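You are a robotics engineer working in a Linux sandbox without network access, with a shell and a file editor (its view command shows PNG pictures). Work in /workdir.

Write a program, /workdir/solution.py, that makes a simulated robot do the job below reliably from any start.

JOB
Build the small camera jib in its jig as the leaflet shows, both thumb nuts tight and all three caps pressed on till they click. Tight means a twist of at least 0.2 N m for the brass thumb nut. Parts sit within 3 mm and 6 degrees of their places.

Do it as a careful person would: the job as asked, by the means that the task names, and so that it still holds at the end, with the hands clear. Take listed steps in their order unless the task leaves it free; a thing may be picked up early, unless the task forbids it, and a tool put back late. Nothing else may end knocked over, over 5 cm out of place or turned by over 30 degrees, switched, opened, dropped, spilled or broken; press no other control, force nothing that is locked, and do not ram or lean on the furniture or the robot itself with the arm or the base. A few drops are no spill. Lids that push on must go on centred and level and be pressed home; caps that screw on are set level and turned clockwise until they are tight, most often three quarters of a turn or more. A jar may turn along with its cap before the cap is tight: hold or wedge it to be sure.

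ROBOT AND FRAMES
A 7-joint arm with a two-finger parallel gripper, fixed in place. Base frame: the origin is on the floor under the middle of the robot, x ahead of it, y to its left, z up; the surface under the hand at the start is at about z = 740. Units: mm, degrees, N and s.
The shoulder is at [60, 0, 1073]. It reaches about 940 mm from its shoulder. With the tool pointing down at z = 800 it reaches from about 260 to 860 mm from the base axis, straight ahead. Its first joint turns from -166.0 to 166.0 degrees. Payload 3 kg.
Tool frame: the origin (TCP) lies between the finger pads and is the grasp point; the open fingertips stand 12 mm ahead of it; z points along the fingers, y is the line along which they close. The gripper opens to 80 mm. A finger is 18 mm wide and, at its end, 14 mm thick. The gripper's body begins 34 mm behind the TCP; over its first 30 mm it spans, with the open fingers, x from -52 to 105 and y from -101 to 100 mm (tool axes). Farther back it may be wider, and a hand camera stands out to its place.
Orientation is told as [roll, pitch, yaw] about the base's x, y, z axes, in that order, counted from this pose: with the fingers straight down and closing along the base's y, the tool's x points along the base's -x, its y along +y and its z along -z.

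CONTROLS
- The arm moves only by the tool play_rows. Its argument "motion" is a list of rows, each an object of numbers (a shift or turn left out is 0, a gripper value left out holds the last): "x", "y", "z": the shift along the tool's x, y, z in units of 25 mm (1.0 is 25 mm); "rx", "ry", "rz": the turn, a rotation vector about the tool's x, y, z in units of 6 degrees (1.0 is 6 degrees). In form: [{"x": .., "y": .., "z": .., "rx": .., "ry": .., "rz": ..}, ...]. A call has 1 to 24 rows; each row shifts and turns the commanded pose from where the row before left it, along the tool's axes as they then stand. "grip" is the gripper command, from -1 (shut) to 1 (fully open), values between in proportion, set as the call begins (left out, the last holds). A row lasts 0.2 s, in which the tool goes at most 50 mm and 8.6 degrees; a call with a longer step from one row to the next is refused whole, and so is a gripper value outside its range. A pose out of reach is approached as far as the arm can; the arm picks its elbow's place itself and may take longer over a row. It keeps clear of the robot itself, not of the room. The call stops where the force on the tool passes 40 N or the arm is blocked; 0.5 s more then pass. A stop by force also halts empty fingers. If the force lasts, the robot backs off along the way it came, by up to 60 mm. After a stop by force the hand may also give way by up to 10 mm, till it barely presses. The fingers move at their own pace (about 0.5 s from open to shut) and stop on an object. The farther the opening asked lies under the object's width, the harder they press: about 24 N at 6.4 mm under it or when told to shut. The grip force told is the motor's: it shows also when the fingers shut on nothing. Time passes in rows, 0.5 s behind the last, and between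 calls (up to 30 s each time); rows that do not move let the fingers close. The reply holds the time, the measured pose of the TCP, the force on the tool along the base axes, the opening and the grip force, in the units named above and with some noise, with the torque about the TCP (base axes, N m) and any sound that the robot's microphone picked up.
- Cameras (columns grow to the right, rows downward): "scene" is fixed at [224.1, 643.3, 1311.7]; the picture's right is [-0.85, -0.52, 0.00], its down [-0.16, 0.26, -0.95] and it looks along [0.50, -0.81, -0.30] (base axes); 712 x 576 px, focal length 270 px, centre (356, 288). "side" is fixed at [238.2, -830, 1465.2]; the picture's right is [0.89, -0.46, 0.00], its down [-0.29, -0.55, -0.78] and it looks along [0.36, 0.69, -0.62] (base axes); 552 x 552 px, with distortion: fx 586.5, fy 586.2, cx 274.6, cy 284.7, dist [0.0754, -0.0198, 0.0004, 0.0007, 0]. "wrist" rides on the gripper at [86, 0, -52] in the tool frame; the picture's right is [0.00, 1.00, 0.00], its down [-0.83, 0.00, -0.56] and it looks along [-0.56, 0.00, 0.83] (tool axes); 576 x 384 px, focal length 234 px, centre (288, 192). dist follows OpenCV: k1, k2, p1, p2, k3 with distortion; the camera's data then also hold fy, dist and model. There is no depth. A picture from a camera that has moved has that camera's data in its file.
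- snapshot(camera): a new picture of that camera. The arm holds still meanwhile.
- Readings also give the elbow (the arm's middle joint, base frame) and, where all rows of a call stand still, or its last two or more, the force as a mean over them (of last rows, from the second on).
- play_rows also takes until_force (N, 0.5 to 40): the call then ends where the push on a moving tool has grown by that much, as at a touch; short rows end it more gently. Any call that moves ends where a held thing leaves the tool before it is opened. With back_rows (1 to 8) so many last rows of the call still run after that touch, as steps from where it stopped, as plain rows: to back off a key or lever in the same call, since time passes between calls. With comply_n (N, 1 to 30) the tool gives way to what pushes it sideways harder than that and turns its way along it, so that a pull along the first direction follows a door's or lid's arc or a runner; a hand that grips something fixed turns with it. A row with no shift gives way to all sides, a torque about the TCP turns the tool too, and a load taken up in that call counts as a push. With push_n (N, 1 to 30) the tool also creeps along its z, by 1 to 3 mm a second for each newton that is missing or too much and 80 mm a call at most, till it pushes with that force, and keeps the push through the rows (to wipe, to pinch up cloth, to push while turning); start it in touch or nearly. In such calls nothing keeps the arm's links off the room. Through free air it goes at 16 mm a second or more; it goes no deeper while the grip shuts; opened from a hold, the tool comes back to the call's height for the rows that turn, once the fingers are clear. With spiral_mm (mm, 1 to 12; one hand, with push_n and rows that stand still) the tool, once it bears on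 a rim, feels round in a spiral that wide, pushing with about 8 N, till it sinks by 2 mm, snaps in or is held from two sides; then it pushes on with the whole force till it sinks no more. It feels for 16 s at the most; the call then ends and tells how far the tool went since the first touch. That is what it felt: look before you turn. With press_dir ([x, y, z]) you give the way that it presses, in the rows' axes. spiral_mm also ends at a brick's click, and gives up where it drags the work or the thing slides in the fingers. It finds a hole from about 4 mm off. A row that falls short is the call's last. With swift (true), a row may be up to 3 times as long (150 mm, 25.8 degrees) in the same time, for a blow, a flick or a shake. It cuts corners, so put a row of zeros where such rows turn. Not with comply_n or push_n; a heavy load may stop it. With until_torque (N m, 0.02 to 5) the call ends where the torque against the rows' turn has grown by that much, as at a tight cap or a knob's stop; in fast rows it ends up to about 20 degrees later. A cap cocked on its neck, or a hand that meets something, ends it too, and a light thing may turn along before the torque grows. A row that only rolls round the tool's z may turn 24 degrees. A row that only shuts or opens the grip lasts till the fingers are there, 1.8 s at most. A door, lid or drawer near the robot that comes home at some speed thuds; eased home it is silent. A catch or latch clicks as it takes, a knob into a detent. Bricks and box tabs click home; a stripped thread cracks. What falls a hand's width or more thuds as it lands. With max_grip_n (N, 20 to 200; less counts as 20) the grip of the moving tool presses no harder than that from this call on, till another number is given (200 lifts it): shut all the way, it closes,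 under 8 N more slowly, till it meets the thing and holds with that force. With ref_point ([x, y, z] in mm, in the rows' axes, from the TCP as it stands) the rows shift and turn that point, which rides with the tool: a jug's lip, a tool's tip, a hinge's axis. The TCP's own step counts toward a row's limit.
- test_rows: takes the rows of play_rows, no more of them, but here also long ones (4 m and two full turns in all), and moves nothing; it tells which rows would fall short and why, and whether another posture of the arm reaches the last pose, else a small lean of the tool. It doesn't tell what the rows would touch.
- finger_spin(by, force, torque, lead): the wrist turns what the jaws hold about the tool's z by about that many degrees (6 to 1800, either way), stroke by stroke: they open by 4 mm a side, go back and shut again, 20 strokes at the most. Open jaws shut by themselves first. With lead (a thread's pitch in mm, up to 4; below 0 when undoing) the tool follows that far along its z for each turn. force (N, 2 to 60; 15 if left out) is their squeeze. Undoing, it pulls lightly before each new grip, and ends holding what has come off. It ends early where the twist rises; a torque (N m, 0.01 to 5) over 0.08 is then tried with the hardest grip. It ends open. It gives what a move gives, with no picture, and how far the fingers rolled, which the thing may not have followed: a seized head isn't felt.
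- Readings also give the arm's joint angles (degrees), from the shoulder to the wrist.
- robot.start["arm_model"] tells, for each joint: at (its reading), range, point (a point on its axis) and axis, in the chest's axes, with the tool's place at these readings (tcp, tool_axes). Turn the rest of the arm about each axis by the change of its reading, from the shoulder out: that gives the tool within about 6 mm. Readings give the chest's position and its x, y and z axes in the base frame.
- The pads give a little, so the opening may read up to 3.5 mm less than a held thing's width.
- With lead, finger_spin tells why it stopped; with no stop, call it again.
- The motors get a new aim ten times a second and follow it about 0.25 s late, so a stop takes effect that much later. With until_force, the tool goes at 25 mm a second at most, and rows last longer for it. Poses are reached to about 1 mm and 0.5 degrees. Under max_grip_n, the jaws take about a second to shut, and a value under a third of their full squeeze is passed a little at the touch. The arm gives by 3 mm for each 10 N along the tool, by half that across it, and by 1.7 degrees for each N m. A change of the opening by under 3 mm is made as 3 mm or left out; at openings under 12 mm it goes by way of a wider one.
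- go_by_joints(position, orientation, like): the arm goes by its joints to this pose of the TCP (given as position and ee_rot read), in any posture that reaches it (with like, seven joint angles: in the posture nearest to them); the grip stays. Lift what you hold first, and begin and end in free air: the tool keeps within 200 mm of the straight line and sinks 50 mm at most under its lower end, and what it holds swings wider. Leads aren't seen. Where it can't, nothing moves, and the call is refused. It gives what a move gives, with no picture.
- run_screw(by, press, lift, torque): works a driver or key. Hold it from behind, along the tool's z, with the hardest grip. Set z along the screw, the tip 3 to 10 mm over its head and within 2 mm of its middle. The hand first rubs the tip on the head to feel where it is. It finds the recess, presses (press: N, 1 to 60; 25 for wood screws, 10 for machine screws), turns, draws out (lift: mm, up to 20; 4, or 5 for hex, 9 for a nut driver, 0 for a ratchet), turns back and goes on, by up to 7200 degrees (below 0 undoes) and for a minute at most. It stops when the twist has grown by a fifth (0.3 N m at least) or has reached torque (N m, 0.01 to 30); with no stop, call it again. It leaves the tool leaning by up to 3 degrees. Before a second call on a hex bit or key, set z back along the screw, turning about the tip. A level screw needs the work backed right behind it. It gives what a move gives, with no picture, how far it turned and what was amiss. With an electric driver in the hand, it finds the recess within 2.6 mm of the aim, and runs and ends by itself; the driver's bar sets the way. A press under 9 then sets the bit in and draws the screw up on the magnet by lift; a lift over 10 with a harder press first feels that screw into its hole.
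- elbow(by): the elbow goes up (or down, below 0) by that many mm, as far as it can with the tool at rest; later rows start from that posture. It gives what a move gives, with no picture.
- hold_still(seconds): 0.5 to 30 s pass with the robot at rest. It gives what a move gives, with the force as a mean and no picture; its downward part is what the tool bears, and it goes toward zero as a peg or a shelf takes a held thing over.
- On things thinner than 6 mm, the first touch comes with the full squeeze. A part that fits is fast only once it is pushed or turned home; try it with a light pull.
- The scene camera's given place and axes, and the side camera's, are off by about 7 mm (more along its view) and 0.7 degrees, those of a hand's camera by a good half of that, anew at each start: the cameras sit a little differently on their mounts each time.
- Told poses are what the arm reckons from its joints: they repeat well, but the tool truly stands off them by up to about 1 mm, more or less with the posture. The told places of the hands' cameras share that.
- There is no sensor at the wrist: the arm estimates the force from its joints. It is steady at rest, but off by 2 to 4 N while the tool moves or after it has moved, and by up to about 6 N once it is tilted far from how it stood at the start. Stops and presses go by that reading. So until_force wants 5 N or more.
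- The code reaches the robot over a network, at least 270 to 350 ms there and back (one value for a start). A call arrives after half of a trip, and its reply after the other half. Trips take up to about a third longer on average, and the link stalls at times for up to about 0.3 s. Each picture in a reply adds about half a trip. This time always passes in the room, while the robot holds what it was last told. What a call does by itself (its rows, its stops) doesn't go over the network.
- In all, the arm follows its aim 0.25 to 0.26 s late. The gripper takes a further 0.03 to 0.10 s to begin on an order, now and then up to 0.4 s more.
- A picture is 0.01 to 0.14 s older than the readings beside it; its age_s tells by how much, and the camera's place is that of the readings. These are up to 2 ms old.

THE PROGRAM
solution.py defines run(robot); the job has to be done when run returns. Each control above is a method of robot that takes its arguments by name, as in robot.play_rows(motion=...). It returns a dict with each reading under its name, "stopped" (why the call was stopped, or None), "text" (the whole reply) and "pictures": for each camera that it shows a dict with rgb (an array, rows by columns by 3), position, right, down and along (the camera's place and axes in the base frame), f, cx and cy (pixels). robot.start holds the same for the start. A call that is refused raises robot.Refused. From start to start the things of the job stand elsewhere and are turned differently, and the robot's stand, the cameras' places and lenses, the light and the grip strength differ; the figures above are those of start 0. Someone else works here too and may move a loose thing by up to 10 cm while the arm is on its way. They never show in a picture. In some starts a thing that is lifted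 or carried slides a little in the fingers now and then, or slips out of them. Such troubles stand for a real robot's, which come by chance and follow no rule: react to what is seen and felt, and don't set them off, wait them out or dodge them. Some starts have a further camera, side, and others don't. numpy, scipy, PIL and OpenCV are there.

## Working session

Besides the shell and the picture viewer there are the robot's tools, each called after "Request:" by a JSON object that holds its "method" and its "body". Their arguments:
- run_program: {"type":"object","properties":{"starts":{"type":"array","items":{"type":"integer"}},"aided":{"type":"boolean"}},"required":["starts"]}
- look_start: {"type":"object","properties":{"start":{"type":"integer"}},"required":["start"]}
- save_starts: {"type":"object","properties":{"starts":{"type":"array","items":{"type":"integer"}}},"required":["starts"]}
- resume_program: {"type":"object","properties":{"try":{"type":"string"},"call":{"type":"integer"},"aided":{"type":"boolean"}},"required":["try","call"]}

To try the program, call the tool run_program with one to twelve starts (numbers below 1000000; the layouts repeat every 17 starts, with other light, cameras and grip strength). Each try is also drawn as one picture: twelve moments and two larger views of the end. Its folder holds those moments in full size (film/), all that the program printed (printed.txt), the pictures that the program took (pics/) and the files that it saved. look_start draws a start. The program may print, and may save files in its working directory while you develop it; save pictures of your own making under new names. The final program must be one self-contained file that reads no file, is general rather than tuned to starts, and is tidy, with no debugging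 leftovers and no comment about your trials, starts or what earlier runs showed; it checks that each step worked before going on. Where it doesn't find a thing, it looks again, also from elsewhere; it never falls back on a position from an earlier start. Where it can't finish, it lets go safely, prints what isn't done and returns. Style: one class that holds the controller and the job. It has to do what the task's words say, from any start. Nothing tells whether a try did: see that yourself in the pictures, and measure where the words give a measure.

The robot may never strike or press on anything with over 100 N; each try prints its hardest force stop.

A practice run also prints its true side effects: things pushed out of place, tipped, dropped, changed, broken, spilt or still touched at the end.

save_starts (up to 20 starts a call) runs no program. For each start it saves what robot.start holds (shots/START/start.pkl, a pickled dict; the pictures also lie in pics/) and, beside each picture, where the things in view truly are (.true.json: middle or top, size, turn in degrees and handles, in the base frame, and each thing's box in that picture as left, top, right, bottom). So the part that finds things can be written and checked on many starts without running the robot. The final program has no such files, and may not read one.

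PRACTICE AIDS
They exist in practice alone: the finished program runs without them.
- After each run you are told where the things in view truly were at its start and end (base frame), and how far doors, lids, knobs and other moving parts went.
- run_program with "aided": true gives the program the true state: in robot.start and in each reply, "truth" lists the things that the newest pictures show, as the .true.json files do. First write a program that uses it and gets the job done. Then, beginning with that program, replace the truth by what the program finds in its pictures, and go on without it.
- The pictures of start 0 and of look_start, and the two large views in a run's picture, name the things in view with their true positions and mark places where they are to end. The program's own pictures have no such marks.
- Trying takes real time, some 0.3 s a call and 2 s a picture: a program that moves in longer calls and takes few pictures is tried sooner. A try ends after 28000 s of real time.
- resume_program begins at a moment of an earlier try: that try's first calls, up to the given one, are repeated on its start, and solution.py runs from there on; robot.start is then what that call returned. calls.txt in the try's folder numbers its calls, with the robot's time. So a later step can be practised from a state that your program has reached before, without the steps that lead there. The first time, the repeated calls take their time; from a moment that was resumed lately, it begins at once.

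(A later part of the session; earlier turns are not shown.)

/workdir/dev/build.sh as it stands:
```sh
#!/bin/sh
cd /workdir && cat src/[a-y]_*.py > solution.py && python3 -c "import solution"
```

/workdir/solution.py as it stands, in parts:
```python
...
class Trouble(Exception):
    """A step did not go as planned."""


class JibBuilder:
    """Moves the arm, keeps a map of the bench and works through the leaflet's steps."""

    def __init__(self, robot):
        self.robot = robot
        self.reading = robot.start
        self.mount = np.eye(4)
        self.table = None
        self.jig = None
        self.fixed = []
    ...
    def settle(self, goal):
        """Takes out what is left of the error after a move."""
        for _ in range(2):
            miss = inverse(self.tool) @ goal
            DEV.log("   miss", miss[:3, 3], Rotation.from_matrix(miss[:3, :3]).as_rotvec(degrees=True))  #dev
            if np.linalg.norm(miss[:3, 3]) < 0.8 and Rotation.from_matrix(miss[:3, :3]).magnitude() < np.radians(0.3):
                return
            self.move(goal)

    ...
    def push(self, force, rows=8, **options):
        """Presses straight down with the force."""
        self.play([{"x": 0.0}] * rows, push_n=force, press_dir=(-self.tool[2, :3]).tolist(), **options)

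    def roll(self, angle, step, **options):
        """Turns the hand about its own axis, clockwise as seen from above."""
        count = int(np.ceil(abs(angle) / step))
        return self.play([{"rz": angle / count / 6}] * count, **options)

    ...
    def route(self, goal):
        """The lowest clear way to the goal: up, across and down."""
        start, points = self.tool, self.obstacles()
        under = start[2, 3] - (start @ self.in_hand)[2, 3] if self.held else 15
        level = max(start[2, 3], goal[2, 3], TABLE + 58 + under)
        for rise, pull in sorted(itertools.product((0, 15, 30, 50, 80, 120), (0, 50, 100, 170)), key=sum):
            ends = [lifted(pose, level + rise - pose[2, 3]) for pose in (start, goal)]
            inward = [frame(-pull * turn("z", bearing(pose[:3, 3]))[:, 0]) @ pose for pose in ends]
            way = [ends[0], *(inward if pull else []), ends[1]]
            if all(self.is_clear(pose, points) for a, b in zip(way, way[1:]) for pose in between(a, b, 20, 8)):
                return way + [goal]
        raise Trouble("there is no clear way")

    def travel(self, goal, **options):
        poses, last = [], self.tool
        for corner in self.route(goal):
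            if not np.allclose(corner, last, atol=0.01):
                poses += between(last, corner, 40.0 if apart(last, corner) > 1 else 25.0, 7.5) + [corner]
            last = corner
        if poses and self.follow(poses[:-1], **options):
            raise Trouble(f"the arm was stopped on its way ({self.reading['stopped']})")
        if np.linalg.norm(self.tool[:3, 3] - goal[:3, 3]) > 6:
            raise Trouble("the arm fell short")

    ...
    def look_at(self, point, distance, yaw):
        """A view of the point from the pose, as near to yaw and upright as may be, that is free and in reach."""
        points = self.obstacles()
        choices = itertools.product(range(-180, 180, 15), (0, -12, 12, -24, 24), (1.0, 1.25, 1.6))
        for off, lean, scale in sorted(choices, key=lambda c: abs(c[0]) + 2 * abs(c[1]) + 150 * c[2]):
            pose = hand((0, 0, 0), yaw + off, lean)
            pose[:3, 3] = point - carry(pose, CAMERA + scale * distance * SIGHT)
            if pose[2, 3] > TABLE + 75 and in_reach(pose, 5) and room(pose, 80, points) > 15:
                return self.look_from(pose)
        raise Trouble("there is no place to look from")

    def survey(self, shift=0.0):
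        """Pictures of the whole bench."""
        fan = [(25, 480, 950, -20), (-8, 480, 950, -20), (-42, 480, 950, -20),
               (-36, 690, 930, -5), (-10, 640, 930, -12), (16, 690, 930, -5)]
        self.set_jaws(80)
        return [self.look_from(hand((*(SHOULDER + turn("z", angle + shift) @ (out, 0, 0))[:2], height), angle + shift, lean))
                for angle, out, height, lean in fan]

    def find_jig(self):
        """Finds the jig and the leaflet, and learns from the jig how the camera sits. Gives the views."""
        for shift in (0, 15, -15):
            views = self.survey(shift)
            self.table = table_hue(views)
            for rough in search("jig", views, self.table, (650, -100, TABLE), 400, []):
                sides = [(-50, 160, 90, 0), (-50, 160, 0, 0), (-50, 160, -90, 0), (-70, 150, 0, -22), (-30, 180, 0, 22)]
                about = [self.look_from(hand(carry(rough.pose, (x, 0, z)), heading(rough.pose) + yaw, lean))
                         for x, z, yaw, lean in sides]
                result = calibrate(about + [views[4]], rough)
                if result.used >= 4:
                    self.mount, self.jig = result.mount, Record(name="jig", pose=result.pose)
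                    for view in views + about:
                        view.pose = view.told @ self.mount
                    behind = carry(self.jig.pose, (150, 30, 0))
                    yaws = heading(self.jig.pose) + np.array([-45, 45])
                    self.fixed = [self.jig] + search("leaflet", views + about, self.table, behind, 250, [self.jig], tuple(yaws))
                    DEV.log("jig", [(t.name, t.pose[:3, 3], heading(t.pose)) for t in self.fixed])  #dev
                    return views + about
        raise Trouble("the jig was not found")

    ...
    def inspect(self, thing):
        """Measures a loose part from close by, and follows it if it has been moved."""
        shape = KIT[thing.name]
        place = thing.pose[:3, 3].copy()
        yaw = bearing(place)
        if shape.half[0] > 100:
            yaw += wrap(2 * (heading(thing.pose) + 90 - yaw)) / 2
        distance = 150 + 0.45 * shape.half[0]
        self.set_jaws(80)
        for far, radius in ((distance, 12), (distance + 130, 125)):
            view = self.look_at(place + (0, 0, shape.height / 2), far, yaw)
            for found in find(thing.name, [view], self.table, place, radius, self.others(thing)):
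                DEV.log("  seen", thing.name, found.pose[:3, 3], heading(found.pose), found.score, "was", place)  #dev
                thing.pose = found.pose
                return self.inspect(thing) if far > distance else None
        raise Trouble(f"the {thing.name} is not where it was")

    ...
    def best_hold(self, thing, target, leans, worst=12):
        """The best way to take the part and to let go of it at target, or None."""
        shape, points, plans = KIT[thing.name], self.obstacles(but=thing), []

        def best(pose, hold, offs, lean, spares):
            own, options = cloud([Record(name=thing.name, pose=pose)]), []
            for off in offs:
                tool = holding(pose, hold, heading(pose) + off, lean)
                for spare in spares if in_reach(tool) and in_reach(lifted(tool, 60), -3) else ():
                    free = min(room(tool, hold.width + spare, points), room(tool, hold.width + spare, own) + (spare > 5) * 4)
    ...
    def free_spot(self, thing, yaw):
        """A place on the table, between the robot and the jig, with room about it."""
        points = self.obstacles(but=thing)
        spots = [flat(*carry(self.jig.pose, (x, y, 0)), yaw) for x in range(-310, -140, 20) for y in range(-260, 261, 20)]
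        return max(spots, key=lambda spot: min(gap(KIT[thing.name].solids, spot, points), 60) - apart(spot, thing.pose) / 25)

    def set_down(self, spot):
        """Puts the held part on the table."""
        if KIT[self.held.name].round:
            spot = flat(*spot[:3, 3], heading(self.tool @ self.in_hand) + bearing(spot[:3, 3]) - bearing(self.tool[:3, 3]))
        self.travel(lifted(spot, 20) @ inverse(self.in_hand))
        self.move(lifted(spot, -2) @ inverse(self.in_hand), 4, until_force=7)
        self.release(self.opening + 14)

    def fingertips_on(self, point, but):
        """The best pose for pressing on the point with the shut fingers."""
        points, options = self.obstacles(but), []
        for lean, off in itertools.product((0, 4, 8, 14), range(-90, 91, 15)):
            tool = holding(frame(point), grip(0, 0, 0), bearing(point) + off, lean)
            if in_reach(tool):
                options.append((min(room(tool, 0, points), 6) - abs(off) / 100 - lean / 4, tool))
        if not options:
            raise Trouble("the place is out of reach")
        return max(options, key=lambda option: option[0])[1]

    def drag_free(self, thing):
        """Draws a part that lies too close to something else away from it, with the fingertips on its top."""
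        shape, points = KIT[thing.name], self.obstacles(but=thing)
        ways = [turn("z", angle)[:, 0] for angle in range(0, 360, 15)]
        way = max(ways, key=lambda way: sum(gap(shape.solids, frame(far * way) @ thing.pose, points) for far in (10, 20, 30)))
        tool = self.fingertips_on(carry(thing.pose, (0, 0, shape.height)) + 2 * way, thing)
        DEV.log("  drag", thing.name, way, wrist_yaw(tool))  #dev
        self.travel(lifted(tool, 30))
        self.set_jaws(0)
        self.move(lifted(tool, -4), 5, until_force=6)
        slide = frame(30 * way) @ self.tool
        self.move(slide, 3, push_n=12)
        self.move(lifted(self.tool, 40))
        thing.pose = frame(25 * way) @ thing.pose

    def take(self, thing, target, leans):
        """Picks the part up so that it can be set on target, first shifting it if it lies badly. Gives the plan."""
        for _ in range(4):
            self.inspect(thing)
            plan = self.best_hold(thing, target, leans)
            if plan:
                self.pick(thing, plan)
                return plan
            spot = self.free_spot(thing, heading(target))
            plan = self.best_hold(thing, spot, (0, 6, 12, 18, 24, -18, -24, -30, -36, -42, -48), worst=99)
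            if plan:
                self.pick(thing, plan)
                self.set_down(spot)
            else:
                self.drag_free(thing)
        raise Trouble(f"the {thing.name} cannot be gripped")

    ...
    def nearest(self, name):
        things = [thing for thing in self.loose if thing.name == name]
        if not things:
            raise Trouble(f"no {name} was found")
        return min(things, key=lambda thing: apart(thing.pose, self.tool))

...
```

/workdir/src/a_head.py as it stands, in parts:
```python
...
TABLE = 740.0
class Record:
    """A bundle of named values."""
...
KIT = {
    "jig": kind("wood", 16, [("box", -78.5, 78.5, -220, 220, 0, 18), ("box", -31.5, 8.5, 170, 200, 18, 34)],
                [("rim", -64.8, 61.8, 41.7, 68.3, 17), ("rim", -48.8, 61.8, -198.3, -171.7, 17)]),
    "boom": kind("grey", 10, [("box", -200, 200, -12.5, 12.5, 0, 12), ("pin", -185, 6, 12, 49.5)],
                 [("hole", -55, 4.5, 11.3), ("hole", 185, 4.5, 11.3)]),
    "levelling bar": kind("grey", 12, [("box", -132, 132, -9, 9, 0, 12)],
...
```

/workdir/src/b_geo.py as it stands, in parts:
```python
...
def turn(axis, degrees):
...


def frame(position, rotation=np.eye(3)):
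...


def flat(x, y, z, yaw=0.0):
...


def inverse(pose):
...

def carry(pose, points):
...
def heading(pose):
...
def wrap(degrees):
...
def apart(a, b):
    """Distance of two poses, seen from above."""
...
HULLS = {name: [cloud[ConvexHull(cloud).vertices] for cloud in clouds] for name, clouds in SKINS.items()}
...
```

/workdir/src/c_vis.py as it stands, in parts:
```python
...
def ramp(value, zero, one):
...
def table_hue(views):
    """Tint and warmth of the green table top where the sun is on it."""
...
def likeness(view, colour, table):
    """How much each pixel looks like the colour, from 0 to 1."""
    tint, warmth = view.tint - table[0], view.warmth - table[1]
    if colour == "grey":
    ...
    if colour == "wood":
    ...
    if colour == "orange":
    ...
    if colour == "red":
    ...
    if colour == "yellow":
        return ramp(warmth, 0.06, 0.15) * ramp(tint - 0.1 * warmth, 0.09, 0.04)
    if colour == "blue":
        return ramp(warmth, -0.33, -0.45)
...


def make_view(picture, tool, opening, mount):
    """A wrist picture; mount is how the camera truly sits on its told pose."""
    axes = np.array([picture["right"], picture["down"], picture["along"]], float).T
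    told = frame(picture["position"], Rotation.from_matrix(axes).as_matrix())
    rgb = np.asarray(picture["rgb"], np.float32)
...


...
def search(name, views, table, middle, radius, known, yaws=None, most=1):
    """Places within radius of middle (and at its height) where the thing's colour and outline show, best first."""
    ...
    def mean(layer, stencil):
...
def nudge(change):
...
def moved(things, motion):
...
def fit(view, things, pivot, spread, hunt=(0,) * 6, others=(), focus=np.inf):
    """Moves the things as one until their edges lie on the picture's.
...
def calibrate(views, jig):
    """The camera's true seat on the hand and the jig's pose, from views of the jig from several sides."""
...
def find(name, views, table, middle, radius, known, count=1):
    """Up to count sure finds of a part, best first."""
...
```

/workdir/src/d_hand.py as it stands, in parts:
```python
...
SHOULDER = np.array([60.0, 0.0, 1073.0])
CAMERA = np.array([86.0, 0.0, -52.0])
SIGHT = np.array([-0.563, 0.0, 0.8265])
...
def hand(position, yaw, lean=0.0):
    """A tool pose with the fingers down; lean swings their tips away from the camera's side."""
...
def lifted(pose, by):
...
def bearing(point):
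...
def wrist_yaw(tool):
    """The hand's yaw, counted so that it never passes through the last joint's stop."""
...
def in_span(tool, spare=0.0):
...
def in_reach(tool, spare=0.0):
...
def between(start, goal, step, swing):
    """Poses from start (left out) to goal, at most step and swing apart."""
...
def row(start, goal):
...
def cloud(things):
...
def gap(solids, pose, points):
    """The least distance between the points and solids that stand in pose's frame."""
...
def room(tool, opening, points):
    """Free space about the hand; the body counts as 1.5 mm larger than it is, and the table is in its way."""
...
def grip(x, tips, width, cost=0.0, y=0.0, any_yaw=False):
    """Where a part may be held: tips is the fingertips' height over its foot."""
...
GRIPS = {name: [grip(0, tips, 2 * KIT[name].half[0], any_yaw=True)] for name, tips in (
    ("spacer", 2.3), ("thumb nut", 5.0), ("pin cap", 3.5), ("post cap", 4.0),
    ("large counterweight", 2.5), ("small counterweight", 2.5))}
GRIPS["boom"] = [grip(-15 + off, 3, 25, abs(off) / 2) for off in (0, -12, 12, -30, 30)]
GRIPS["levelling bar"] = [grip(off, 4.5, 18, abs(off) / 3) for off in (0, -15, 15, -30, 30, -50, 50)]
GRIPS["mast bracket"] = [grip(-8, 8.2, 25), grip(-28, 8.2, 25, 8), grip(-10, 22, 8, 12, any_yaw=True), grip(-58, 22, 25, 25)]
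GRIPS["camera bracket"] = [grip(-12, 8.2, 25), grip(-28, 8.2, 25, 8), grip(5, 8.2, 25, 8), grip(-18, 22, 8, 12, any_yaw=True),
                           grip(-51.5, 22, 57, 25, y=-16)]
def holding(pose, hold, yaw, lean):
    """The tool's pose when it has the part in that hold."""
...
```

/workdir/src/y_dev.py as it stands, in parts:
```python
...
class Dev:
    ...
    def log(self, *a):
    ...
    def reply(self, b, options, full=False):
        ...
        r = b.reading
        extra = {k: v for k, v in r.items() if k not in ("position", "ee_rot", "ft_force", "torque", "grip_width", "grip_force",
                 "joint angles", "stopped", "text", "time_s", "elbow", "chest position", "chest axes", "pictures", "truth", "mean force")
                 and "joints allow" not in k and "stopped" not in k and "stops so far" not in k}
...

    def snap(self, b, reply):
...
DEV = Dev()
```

View /tmp/m1.png

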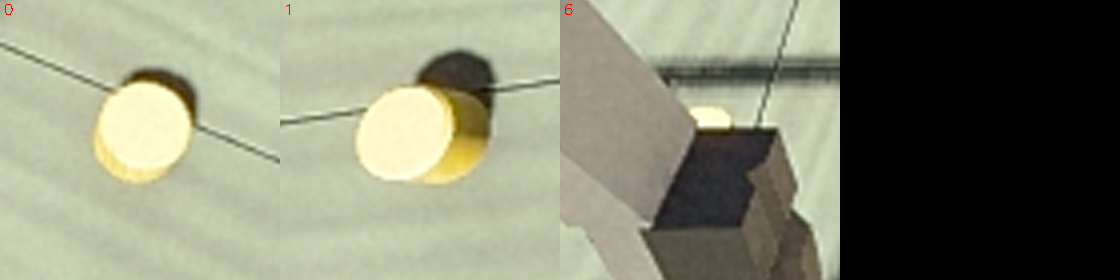

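```bash
cd /workdir && cp src/e_job.py dev/e_job_old.py && python3 - <<'EOF'
import re
p='src/c_vis.py'; s=open(p).read()
s=s.replace('''        return ramp(warmth, 0.06, 0.15) * ramp(tint - 0.1 * warmth, 0.09, 0.04)
''','''        red, green, blue = np.moveaxis(cv2.GaussianBlur(view.rgb, (0, 0), 0.9), 2, 0)
        glare = ramp(green, 225, 238) * ramp(red - green, -4, 0) * ramp(green - blue, 20, 36)
        return np.maximum(ramp(warmth, 0.06, 0.15) * ramp(tint - 0.1 * warmth, 0.09, 0.04), glare)
''')
open(p,'w').write(s)
EOF
cat > src/e_job.py <<'EOF'


# ---------------------------------------------------------------- the job

PITCH = 1.25
TIGHT = 0.2
FIRM_GRIP = 35.0


class Trouble(Exception):
    """A step did not go as planned."""


class JibBuilder:
    """Moves the arm, keeps a map of the bench and works through the leaflet's steps."""

    def __init__(self, robot):
        self.robot = robot
        self.reading = robot.start
        self.mount = np.eye(4)
        self.table = None
        self.jig = None
        self.fixed = []
        self.loose = []
        self.held = None
        self.in_hand = None
        self.clicked = False

    # ------------------------------------------------------------ moving

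    @property
    def tool(self):
        rotation = Rotation.from_euler("xyz", self.reading["ee_rot"], degrees=True).as_matrix()
        return frame(self.reading["position"], rotation @ np.diag([-1.0, 1.0, -1.0]))

    @property
    def opening(self):
        return self.reading["grip_width"]

    def play(self, rows, **options):
        """Plays the rows; tells why they were stopped, if they were."""
        try:
            self.reading = self.robot.play_rows(motion=rows, **options)
        except self.robot.Refused as refusal:
            raise Trouble(f"a move was refused ({refusal})") from refusal
        DEV.reply(self, options)  #dev
        self.clicked |= "snap" in str(self.reading.get("heard"))
        if self.held and "left the tool" in str(self.reading["stopped"]):
            name, self.held = self.held.name, None
            raise Trouble(f"the {name} slipped out of the fingers")
        return self.reading["stopped"]

    def follow(self, poses, **options):
        """Goes through the poses, one a row."""
        for first in range(0, len(poses), 24):
            part = poses[first:first + 24]
            if self.play([row(a, b) for a, b in zip([self.tool] + part, part)], **options):
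                break
        return self.reading["stopped"]

    def move(self, goal, step=20.0, **options):
        return self.follow(between(self.tool, goal, step, 7.0), **options)

    def rise(self, by, step=20.0, **options):
        return self.move(lifted(self.tool, by), step, **options)

    def settle(self, goal):
        """Takes out what is left of the error after a move."""
        for _ in range(2):
            miss = inverse(self.tool) @ goal
            if np.linalg.norm(miss[:3, 3]) < 0.8 and Rotation.from_matrix(miss[:3, :3]).magnitude() < np.radians(0.3):
                return
            self.move(goal)

    def set_jaws(self, opening):
        return self.play([{"x": 0.0}], grip=float(np.clip(opening / 40 - 1, -1, 1)))

    def push(self, force, rows=8, **options):
        """Presses straight down with the force."""
        return self.play([{"x": 0.0}] * rows, push_n=force, press_dir=(-self.tool[2, :3]).tolist(), **options)

    def roll(self, angle, step, sink=0.0):
        """Turns the hand about its own axis, clockwise as seen from above."""
        count = int(np.ceil(abs(angle) / step))
        return self.play([{"rz": angle / count / 6, "z": sink / count / 25}] * count)

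    def others(self, thing):
        return [other for other in self.fixed + self.loose if other is not thing and other is not self.held]

    def obstacles(self, but=None):
        return cloud(self.others(but))

    def is_clear(self, tool, points):
        if self.held and gap(KIT[self.held.name].solids, tool @ self.in_hand, points) < 7:
            return False
        return in_span(tool, -4) and room(tool, self.opening, points) > 7

    def route(self, goal):
        """The lowest clear way to the goal: up, across and down."""
        start, points = self.tool, self.obstacles()
        under = start[2, 3] - (start @ self.in_hand)[2, 3] if self.held else 15
        level = max(start[2, 3], goal[2, 3], TABLE + 58 + under)
        for rise, pull in sorted(itertools.product((0, 15, 30, 50, 80, 120), (0, 50, 100, 170)), key=sum):
            ends = [lifted(pose, level + rise - pose[2, 3]) for pose in (start, goal)]
            inward = [frame(-pull * turn("z", bearing(pose[:3, 3]))[:, 0]) @ pose for pose in ends]
            way = [ends[0], *(inward if pull else []), ends[1]]
            if all(self.is_clear(pose, points) for a, b in zip(way, way[1:]) for pose in between(a, b, 20, 8)):
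                return way + [goal]
        raise Trouble("there is no clear way")

    def travel(self, goal):
        poses, last = [], self.tool
        for corner in self.route(goal):
            if not np.allclose(corner, last, atol=0.01):
                poses += between(last, corner, 40.0 if apart(last, corner) > 1 else 25.0, 7.5) + [corner]
            last = corner
        if poses and self.follow(poses[:-1]):
            raise Trouble(f"the arm was stopped on its way ({self.reading['stopped']})")
        if np.linalg.norm(self.tool[:3, 3] - goal[:3, 3]) > 6:
            raise Trouble("the arm fell short")

    # ------------------------------------------------------------ looking

    def look(self):
        reply = self.robot.snapshot(camera="wrist")
        DEV.snap(self, reply)  #dev
        return make_view(reply["pictures"]["wrist"], self.tool, self.opening, self.mount)

    def look_from(self, pose):
        self.travel(pose)
        return self.look()

    def look_at(self, point, distance, yaw):
        """A view of the point from the pose, as near to yaw and upright as may be, that is free and in reach."""
        points = self.obstacles()
        choices = itertools.product(range(-180, 180, 15), (0, -12, 12, -24, 24), (1.0, 1.25, 1.6))
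        for off, lean, scale in sorted(choices, key=lambda c: abs(c[0]) + 2 * abs(c[1]) + 150 * c[2]):
            pose = hand((0, 0, 0), yaw + off, lean)
            pose[:3, 3] = point - carry(pose, CAMERA + scale * distance * SIGHT)
            if pose[2, 3] > TABLE + 75 and in_reach(pose, 5) and room(pose, 80, points) > 15:
                return self.look_from(pose)
        raise Trouble("there is no place to look from")

    def survey(self, shift=0.0):
        """Pictures of the whole bench."""
        fan = [(25, 480, 950, -20), (-8, 480, 950, -20), (-42, 480, 950, -20),
               (-36, 690, 930, -5), (-10, 640, 930, -12), (16, 690, 930, -5)]
        self.set_jaws(80)
        return [self.look_from(hand((*(SHOULDER + turn("z", angle + shift) @ (out, 0, 0))[:2], height), angle + shift, lean))
                for angle, out, height, lean in fan]

    def find_jig(self):
        """Finds the jig and the leaflet, and learns from the jig how the camera sits. Gives the views."""
        for shift in (0, 15, -15):
            views = self.survey(shift)
            self.table = table_hue(views)
            for rough in search("jig", views, self.table, (650, -100, TABLE), 400, []):
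                sides = [(-50, 160, 90, 0), (-50, 160, 0, 0), (-50, 160, -90, 0), (-70, 150, 0, -22), (-30, 180, 0, 22)]
                about = [self.look_from(hand(carry(rough.pose, (x, 0, z)), heading(rough.pose) + yaw, lean))
                         for x, z, yaw, lean in sides]
                result = calibrate(about + [views[4]], rough)
                if result.used >= 4:
                    self.mount, self.jig = result.mount, Record(name="jig", pose=result.pose)
                    for view in views + about:
                        view.pose = view.told @ self.mount
                    behind = carry(self.jig.pose, (150, 30, 0))
                    yaws = heading(self.jig.pose) + np.array([-45, 45])
                    self.fixed = [self.jig] + search("leaflet", views + about, self.table, behind, 250, [self.jig], tuple(yaws))
                    DEV.log("jig", [(t.name, t.pose[:3, 3], heading(t.pose)) for t in self.fixed])  #dev
                    return views + about
        raise Trouble("the jig was not found")

    def missing(self, name):
        return KIT[name].count - sum(thing.name == name for thing in self.fixed + self.loose)

    def map_parts(self, views):
        """Finds all parts that are not mounted yet, on the table or else on the jig."""
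        self.loose = []
        for name in list(KIT)[1:]:
            if self.missing(name):
                self.loose += find(name, views, self.table, (660, -130, TABLE), 520, self.others(None), self.missing(name))
        DEV.things(self.loose)  #dev

    def locate(self, name):
        """The nearest loose part of that name; if none is on the map, the bench is searched from other places."""
        for shift in (8, -8, 16, None):
            things = [thing for thing in self.loose if thing.name == name]
            if things:
                return min(things, key=lambda thing: apart(thing.pose, self.tool))
            if shift is not None:
                self.map_parts(self.survey(shift))
        raise Trouble(f"no {name} was found")

    def inspect(self, thing):
        """Measures a loose part from close by, and follows it if it has been moved."""
        shape = KIT[thing.name]
        place = thing.pose[:3, 3].copy()
        yaw = bearing(place)
        if shape.half[0] > 100:
            yaw += wrap(2 * (heading(thing.pose) + 90 - yaw)) / 2
        distance = 150 + 0.45 * shape.half[0]
        self.set_jaws(80)
        for far, radius, off in ((distance, 12, 0), (distance + 130, 125, 0), (distance, 30, 50)):
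            view = self.look_at(place + (0, 0, shape.height / 2), far, yaw + off)
            for found in find(thing.name, [view], self.table, place, radius, self.others(thing)):
                DEV.log("  seen", thing.name, found.pose[:3, 3], heading(found.pose), found.score, "was", place)  #dev
                thing.pose = found.pose
                if far > distance and apart(found.pose, frame(place)) > 5:
                    self.inspect(thing)
                return
        raise Trouble(f"the {thing.name} is not where it was")

    # ------------------------------------------------------------ gripping

    def best_hold(self, thing, target, leans, worst=12):
        """The best way to take the part and to let go of it at target, or None."""
        shape, points, plans = KIT[thing.name], self.obstacles(but=thing), []

        def best(pose, hold, offs, lean, spares):
            own, options = cloud([Record(name=thing.name, pose=pose)]), []
            for off in offs:
                tool = holding(pose, hold, heading(pose) + off, lean)
                for spare in spares if in_reach(tool) and in_reach(lifted(tool, 60), -3) else ():
                    free = min(room(tool, hold.width + spare, points), room(tool, hold.width + spare, own) + (spare > 5) * 4)
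                    if free > 1.5:
                        cost = abs(wrist_yaw(tool) - bearing(tool[:3, 3])) / 15 + 1.5 * max(0, 7 - free) + (16 - spare) / 3
                        options.append(Record(cost=cost, tool=tool, opening=hold.width + spare))
                    if free > 7:
                        break
            return min(options, key=lambda option: option.cost, default=None)

        for hold, lean in itertools.product(GRIPS[thing.name], leans):
            cost = hold.cost + abs(lean) / 2
            if hold.cost > worst or any(plan.cost < cost + 6 for plan in plans):
                continue
            offs = range(0, 360, 15) if hold.any_yaw else (0, 180)
            for some in [offs] if shape.round else [[off] for off in offs]:
                take = best(thing.pose, hold, some, lean, (16, 10, 6))
                for early in (0, 4, 8, 12) if thing.name == "levelling bar" else (0,):
                    put = take and best(lifted(target, early), hold, some, lean, (8,))
                    if put:
                        plans.append(Record(cost=cost + take.cost + put.cost + early / 2, hold=hold, lean=lean,
                                            take=take, put=put, early=early))
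        return min(plans, key=lambda plan: plan.cost, default=None)

    def pick(self, thing, plan):
        """Grips the part as planned. Tells whether it is in the fingers."""
        DEV.log("  pick", thing.name, plan.hold.x, plan.hold.tips, "lean", plan.lean, "yaw", wrist_yaw(plan.take.tool), wrist_yaw(plan.put.tool), "open", plan.take.opening, "early", plan.early, "cost", plan.cost)  #dev
        goal = plan.take.tool
        above = lifted(goal, np.clip(max(solid[-1] for solid in KIT[thing.name].solids) - plan.hold.tips + 5, 25, 40))
        self.travel(above)
        self.set_jaws(plan.take.opening)
        self.settle(above)
        still = fit(self.look(), [thing], thing.pose, (2, 2, 0, 0, 0, 1), (3, 3, 0, 0, 0, 0), self.others(thing), 80)
        DEV.log("  still", still.change, still.share)  #dev
        if still.share < 0.4 or np.linalg.norm(still.change[:2]) > 3:
            return False
        if not self.move(goal, 5, until_force=10):
            if self.set_jaws(0):
                self.rise(1)
                self.set_jaws(0)
            if -4 < self.opening - plan.hold.width < 2:
                pose = flat(*thing.pose[:3, 3], wrist_yaw(goal)) if KIT[thing.name].round else thing.pose
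                # The pads centre the part and turn it square to themselves.
                self.held, self.in_hand = thing, inverse(goal) @ pose
                self.in_hand[[0, 2], 3] = (inverse(self.tool) @ pose)[[0, 2], 3]
                return True
            self.set_jaws(plan.take.opening)
        self.move(above)
        return False

    def has_slid(self, view):
        """Whether the held part shows clearly elsewhere in the fingers than it was taken."""
        thing = Record(name=self.held.name, pose=self.tool @ self.in_hand)
        taken = fit(view, [thing], self.tool, (1, 0.3, 0.3, 0.3, 0.5, 0.3), (1, 0, 0, 0, 0, 0), focus=60)
        free = fit(view, [thing], self.tool, (4, 0.3, 4, 0.3, 10, 0.3), (8, 0, 8, 0, 20, 0), focus=60)
        ends = carry(thing.pose, np.vstack(HULLS[thing.name]))
        shift = np.linalg.norm(carry(free.motion, ends) - ends, axis=1).max()
        DEV.log("  hold", taken.change, taken.share, "wide", free.change, free.share, "shift", shift)  #dev
        return shift > 4 and free.share > max(taken.share + 0.25, 0.6)

    def release(self, opening):
        self.held = None
        self.set_jaws(opening)
        self.rise(40)

    def set_down(self, spot):
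        """Puts the held part on the table."""
        thing = self.held
        if KIT[thing.name].round:
            spot = flat(*spot[:3, 3], heading(self.tool @ self.in_hand) + bearing(spot[:3, 3]) - bearing(self.tool[:3, 3]))
        self.travel(lifted(spot, 20) @ inverse(self.in_hand))
        self.move(lifted(spot, -2) @ inverse(self.in_hand), 4, until_force=7)
        thing.pose = spot
        self.release(self.opening + 14)

    def free_spot(self, thing, yaw):
        """A place on the table, between the robot and the jig, with room about it."""
        points = self.obstacles(but=thing)
        spots = [flat(*carry(self.jig.pose, (x, y, 0)), yaw) for x in range(-270, -140, 20) for y in range(-260, 261, 20)]
        return max(spots, key=lambda spot: min(gap(KIT[thing.name].solids, spot, points), 60) - apart(spot, thing.pose) / 25)

    def fingertips_on(self, point, but):
        """The best pose for pressing on the point with the shut fingers."""
        points, options = self.obstacles(but), []
        for lean, off in itertools.product((0, 4, 8, 14), range(-90, 91, 15)):
            tool = holding(frame(point), grip(0, 0, 0), bearing(point) + off, lean)
            if in_reach(tool):
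                options.append((min(room(tool, 0, points), 6) - abs(off) / 100 - lean / 4, tool))
        if not options:
            raise Trouble("the place is out of reach")
        return max(options, key=lambda option: option[0])[1]

    def drag_free(self, thing):
        """Draws a part that lies too close to something else away from it, with the fingertips on its top."""
        shape, points = KIT[thing.name], self.obstacles(but=thing)
        ways = [turn("z", angle)[:, 0] for angle in range(0, 360, 15)]
        way = max(ways, key=lambda way: sum(gap(shape.solids, frame(far * way) @ thing.pose, points) for far in (10, 20, 30)))
        tool = self.fingertips_on(carry(thing.pose, (0, 0, shape.height)) + 2 * way, thing)
        DEV.log("  drag", thing.name, way, wrist_yaw(tool))  #dev
        self.travel(lifted(tool, 30))
        self.set_jaws(0)
        self.move(lifted(tool, -4), 5, until_force=6)
        self.move(frame(30 * way) @ self.tool, 3, push_n=12)
        self.rise(40)
        thing.pose = frame(25 * way) @ thing.pose

    def take(self, thing, target):
        """Picks the part up so that it can be set on target, first shifting it if it lies badly. Gives the plan."""
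        for _ in range(4):
            self.inspect(thing)
            plan = self.best_hold(thing, target, (0,) if thing.name == "thumb nut" else (0, 3, 6, 12))
            if plan:
                if self.pick(thing, plan):
                    return plan
                continue
            spot = self.free_spot(thing, heading(target))
            plan = self.best_hold(thing, spot, (0, 6, 12, 18, 24, -18, -24, -30, -36, -42, -48), worst=99)
            if not plan:
                self.drag_free(thing)
            elif self.pick(thing, plan):
                self.set_down(spot)
        raise Trouble(f"the {thing.name} cannot be gripped")

    # ------------------------------------------------------------ mounting

    def lower(self, goal, early):
        """Lowers the held part over its pins or into its pocket. Tells whether it went all the way."""
        for feel in (False, True, False):
            if feel and not early:
                self.push(10, spiral_mm=4)
                DEV.log("  spiral", self.reading["text"].split("chest axes")[1][70:330].replace("\n", " "))  #dev
            else:
                self.rise(goal[2, 3] + (early or -3) - self.tool[2, 3], 4, until_force=12)
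            DEV.log("  down", self.tool[:3, 3] - goal[:3, 3])  #dev
            if self.tool[2, 3] - goal[2, 3] < early + 1.5:
                return True
        return False

    def press_home(self, goal):
        """Presses the held cap on. Tells whether it clicked."""
        self.clicked = False
        self.move(lifted(goal, 5), 3)
        for force in (10, 16, 22, 28):
            if not self.clicked:
                self.push(force, comply_n=3)
                DEV.log("  pressed", force, self.tool[:3, 3] - goal[:3, 3])  #dev
        self.push(3)
        return self.clicked

    def start_nut(self, goal):
        """Sets the held nut on its pin and gives it a first part of a turn. Tells whether it stands low enough."""
        self.rise(goal[2, 3] + 3 - self.tool[2, 3], 3, until_force=8)
        DEV.log("  down", self.tool[:3, 3] - goal[:3, 3])  #dev
        self.roll(wrist_yaw(self.tool) - self.free_yaws(self.tool[:3, 3])[0] + 1, 10, sink=2)
        DEV.log("  started", self.tool[:3, 3] - goal[:3, 3])  #dev
        return self.tool[2, 3] - goal[2, 3] < 10

    def put_on(self, step):
        """Takes a part to its place and leaves it there."""
        thing = self.locate(step.name)
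        plan = self.take(thing, step.target)
        target = flat(*step.target[:3, 3], wrist_yaw(plan.put.tool)) if KIT[step.name].round else step.target
        clear = step.top - target[2, 3] + 9
        for _ in range(2):
            self.travel(lifted(target, clear) @ inverse(self.in_hand))
            view = self.look()
            if self.has_slid(view):
                raise Trouble(f"the {step.name} has slid in the fingers")
            near = self.others(thing) + [Record(name=thing.name, pose=self.tool @ self.in_hand)]
            local = fit(view, step.anchors, target, (1, 1, 0.1, 0, 0, 0.1), (2, 2, 0, 0, 0, 0), near, 60)
            DEV.log("  local", local.change, local.share)  #dev
            goal = (target @ nudge(0.7 * local.change) if local.share > 0.6 else target) @ inverse(self.in_hand)
            self.settle(lifted(goal, clear))
            if "cap" in step.name:
                on = self.press_home(goal)
            else:
                on = self.start_nut(goal) if step.name == "thumb nut" else self.lower(goal, plan.early)
            if on:
                step.target = flat(*(goal @ self.in_hand)[:2, 3], target[2, 3], heading(target))
                self.loose.remove(thing)
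                return self.release(plan.put.opening)
            self.move(lifted(self.tool, goal[2, 3] + clear - self.tool[2, 3]), 5)
        raise Trouble(f"the {step.name} does not go on")

    def free_yaws(self, centre):
        """The lowest and the highest yaw through which the half open hand can roll about the point."""
        points, ends = self.obstacles(), []
        for side in (-1, 1):
            yaws = side * np.arange(0, 91, 6)
            free = [in_reach(hand(centre, yaw)) and room(hand(centre, yaw), 36, points) > 3 for yaw in yaws[1:]]
            ends.append(float(yaws[(free + [False]).index(False)]))
        return ends

    def stroke(self, centre, low, high):
        """Grips the nut about centre and turns it from the high yaw to the low one. Gives where its axis was felt."""
        start = hand(centre, high)
        self.move(start)
        self.settle(start)
        self.set_jaws(0)
        if abs(self.opening - 24) > 4:
            raise Trouble("the thumb nut is not on its pin")
        across = self.tool[:3, 1] * (1, 1, 0)
        felt = centre + 0.5 * across * (across @ (self.tool[:3, 3] - centre))
        squeeze = self.reading["grip_force"]
        self.roll(high - low, 12, sink=1.5)
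        self.set_jaws(36)
        return felt, squeeze

    def touch_top(self, top, yaw, opening):
        """Sets the fingertips lightly on a nut or cap whose top should be at the point. Tells how much higher it is."""
        tool = hand(top + (0, 0, 12), yaw)
        self.rise(tool[2, 3] + 10 - self.tool[2, 3])
        self.set_jaws(opening)
        self.move(lifted(tool, 10))
        self.settle(lifted(tool, 10))
        self.push(7, rows=10)
        return self.tool[2, 3] - tool[2, 3]

    def rub_tight(self, top, low, high):
        """Turns the nut on with the fingertips pressed on its top, which bite better than a weak grip. Gives the twist."""
        self.touch_top(top, high, 10.5)
        self.push(30, comply_n=3)
        self.play([{"z": 2.0 / 25}])
        before = self.reading["torque"][2]
        stopped = self.roll(high - low, 8)
        twist = self.reading["torque"][2] - before
        DEV.log("  rub", twist, self.reading["ft_force"], bool(stopped))  #dev
        self.push(2)
        return 0.0 if stopped else twist

    def screw_down(self, seat):
        """Runs the nut down till it sinks no more, and tightens it."""
        centre, top = seat + (0, 0, 18.5), seat + (0, 0, KIT["thumb nut"].height)
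        low, high = self.free_yaws(centre)
        if high - low < 30:
            raise Trouble("there is no room to turn the thumb nut")
        self.play([{"x": 0.0}], max_grip_n=40)
        height = 7.0
        for _ in range(5):
            self.set_jaws(36)
            self.travel(hand(centre + (0, 0, 25), high))
            for _ in range(int(np.ceil(max(height + 0.6, 0.8) / PITCH * 360 / (high - low)))):
                centre, squeeze = self.stroke(centre, low, high)
            top[:2] = centre[:2]
            last, height = height, self.touch_top(top, low, 0)
            self.rise(10)
            DEV.log("  nut", height, centre, squeeze, low, high)  #dev
            if height < 2 and last - height < 0.4:
                break
        else:
            raise Trouble("the thumb nut does not run down")
        if squeeze < FIRM_GRIP:
            twists = []
            while len(twists) < 4 or (max(twists) < 1.1 * TIGHT and len(twists) < 8):
                twists.append(self.rub_tight(top, low + 5, high - 5))
        self.play([{"x": 0.0}], max_grip_n=200)
        self.rise(30)

    def seen_in_place(self, step):
        """The part as it is seen at its place, from either of two sides, or None."""
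        place, model = step.target[:3, 3], Record(name=step.name, pose=step.target)
        self.set_jaws(80)
        for off in (0, 60):
            view = self.look_at(place + (0, 0, 8), 150 + 0.45 * KIT[step.name].half[0], bearing(place) + off)
            seen = fit(view, [model], step.target, (2, 2, 0.1, 0.1, 0.1, 1), (3, 3, 0, 0, 0, 0), self.others(None))
            DEV.log("  check", step.name, seen.change, seen.share)  #dev
            if seen.share > 0.6 and np.linalg.norm(seen.change[:2]) < 2.5:
                pose = seen.motion @ step.target
                return Record(name=step.name, pose=flat(*pose[:2, 3], place[2], heading(pose)))
        return None

    def recover(self):
        """Frees the hand after a mishap and maps the bench anew."""
        if self.held:
            self.set_down(self.held.pose)
        else:
            self.release(min(self.opening + 12, 80))
        self.map_parts(self.survey())

    def do_step(self, step):
        """Mounts one part, and tries again after a mishap."""
        placed = False
        for attempt in range(6):
            try:
                if attempt:
                    self.recover()
                if not placed:
                    self.put_on(step)
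                    placed = True
                if step.name == "thumb nut":
                    self.screw_down(step.target[:3, 3])
                part = self.seen_in_place(step)
                if part:
                    return self.fixed.append(part)
                placed = False
                raise Trouble(f"the {step.name} is not seen at its place")
            except Trouble as trouble:
                print(f"{step.name}: {trouble}")
                DEV.log("TROUBLE", trouble)  #dev
        raise Trouble(f"the {step.name} could not be mounted")

    def mounted(self, name):
        return next(thing for thing in self.fixed if thing.name == name)

    def steps(self):
        """The leaflet's steps: the part, its place, what that place is on, and the height of the pins or rim there."""
        def step(name, target, anchors, top):
            return Record(name=name, target=target, anchors=anchors, top=top)

        jig = self.jig.pose
        yield step("mast bracket", jig @ flat(-1.5, 55, 12), [self.jig], TABLE + 18)
        yield step("camera bracket", jig @ flat(6.5, -185, 12), [self.jig], TABLE + 18)
        brackets = [self.mounted("mast bracket"), self.mounted("camera bracket")]
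        pins = [[carry(bracket.pose, (solid[1], 0, solid[4])) for solid in KIT[bracket.name].solids[2:]] for bracket in brackets]
        for bracket, pair in zip(brackets, pins):
            for pin in pair[::-1]:
                yield step("spacer", flat(*pin[:2], TABLE + 26), [bracket], pin[2])
        for name, a, b in zip(("boom", "levelling bar"), *pins):
            holes = [mark[1] for mark in KIT[name].marks]
            pose = flat(*(a + b)[:2] / 2, TABLE + 34, np.degrees(np.arctan2(*(b - a)[1::-1]))) @ flat(-np.mean(holes), 0, 0)
            yield step(name, pose, brackets, b[2])
        for name, bracket, pair in zip(("thumb nut", "pin cap"), brackets, pins):
            for pin in pair[::-1]:
                yield step(name, flat(*pin[:2], TABLE + 46), [bracket], pin[2])
        boom = self.mounted("boom")
        post = carry(boom.pose, (-185, 0, 49.5))
        for name, height in (("large counterweight", 46), ("small counterweight", 60), ("post cap", 72)):
            yield step(name, flat(*post[:2], TABLE + height), [boom], post[2])

    def give_up(self, trouble):
        """Lets go safely and tells what is left to do."""
        try:
            if self.held:
                self.set_down(self.held.pose)
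            self.release(80)
        except Trouble as further:
            print(f"The hand could not be cleared: {further}.")
        self.loose = []
        left = [f"{self.missing(name)} x {name}" for name in list(KIT)[1:] if self.missing(name)]
        print(f"Stopped, since {trouble}. Not mounted: {', '.join(left)}.")

    def build(self):
        try:
            self.map_parts(self.find_jig())
            for step in self.steps():
                DEV.log("STEP", step.name, "t", self.reading["time_s"])  #dev
                self.do_step(step)
            print("The jib is built.")
        except Trouble as trouble:
            self.give_up(trouble)


def run(robot):
    JibBuilder(robot).build()
EOF
sh dev/build.sh && grep -h -o "EXTRA.*" runs/014_start7/log.txt | cut -c1-120 | sort | uniq -c | sort -rn | head -5; grep -h "left the tool" -r runs/*/log.txt | cut -c1-300 | head -3
```

```text
      3 EXTRA', {'heard': 'snap'})
      1 EXTRA', {'the tool went since the first touch': [0.2, 0.0, -2.9]})
      1 EXTRA', {'the tool went since the first touch': [-2.4, -0.3, -0.9]})
      1 EXTRA', {'the tool went since the first touch': [-0.7, 0.1, -26.4]})
[33]     > {} [786.3, 170.9, 817.9] [0.0, 0.0, 2.2] F [0.0, 0.6, -0.3] T [-0.12, 0.17, -0.04] w 0.0 14.6 STOP stopped in row 5: the held thing left the tool; the commanded pose is now the measured one 
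[471]     >  [747.9, -85.3, 818.1] [1.1, -2.0, -58.0] F [3.2, -4.2, -2.4] T [-0.07, 0.1, 0.04] w 0.0 16.3 STOP row 13: the held thing left the tool 
[528]     >  [739.4, -74.0, 805.2] [0.1, -0.2, -29.7] F [1.7, -1.0, 1.1] T [-0.09, 0.29, 0.01] w 0.0 15.7 STOP row 5: the held thing left the tool 
```

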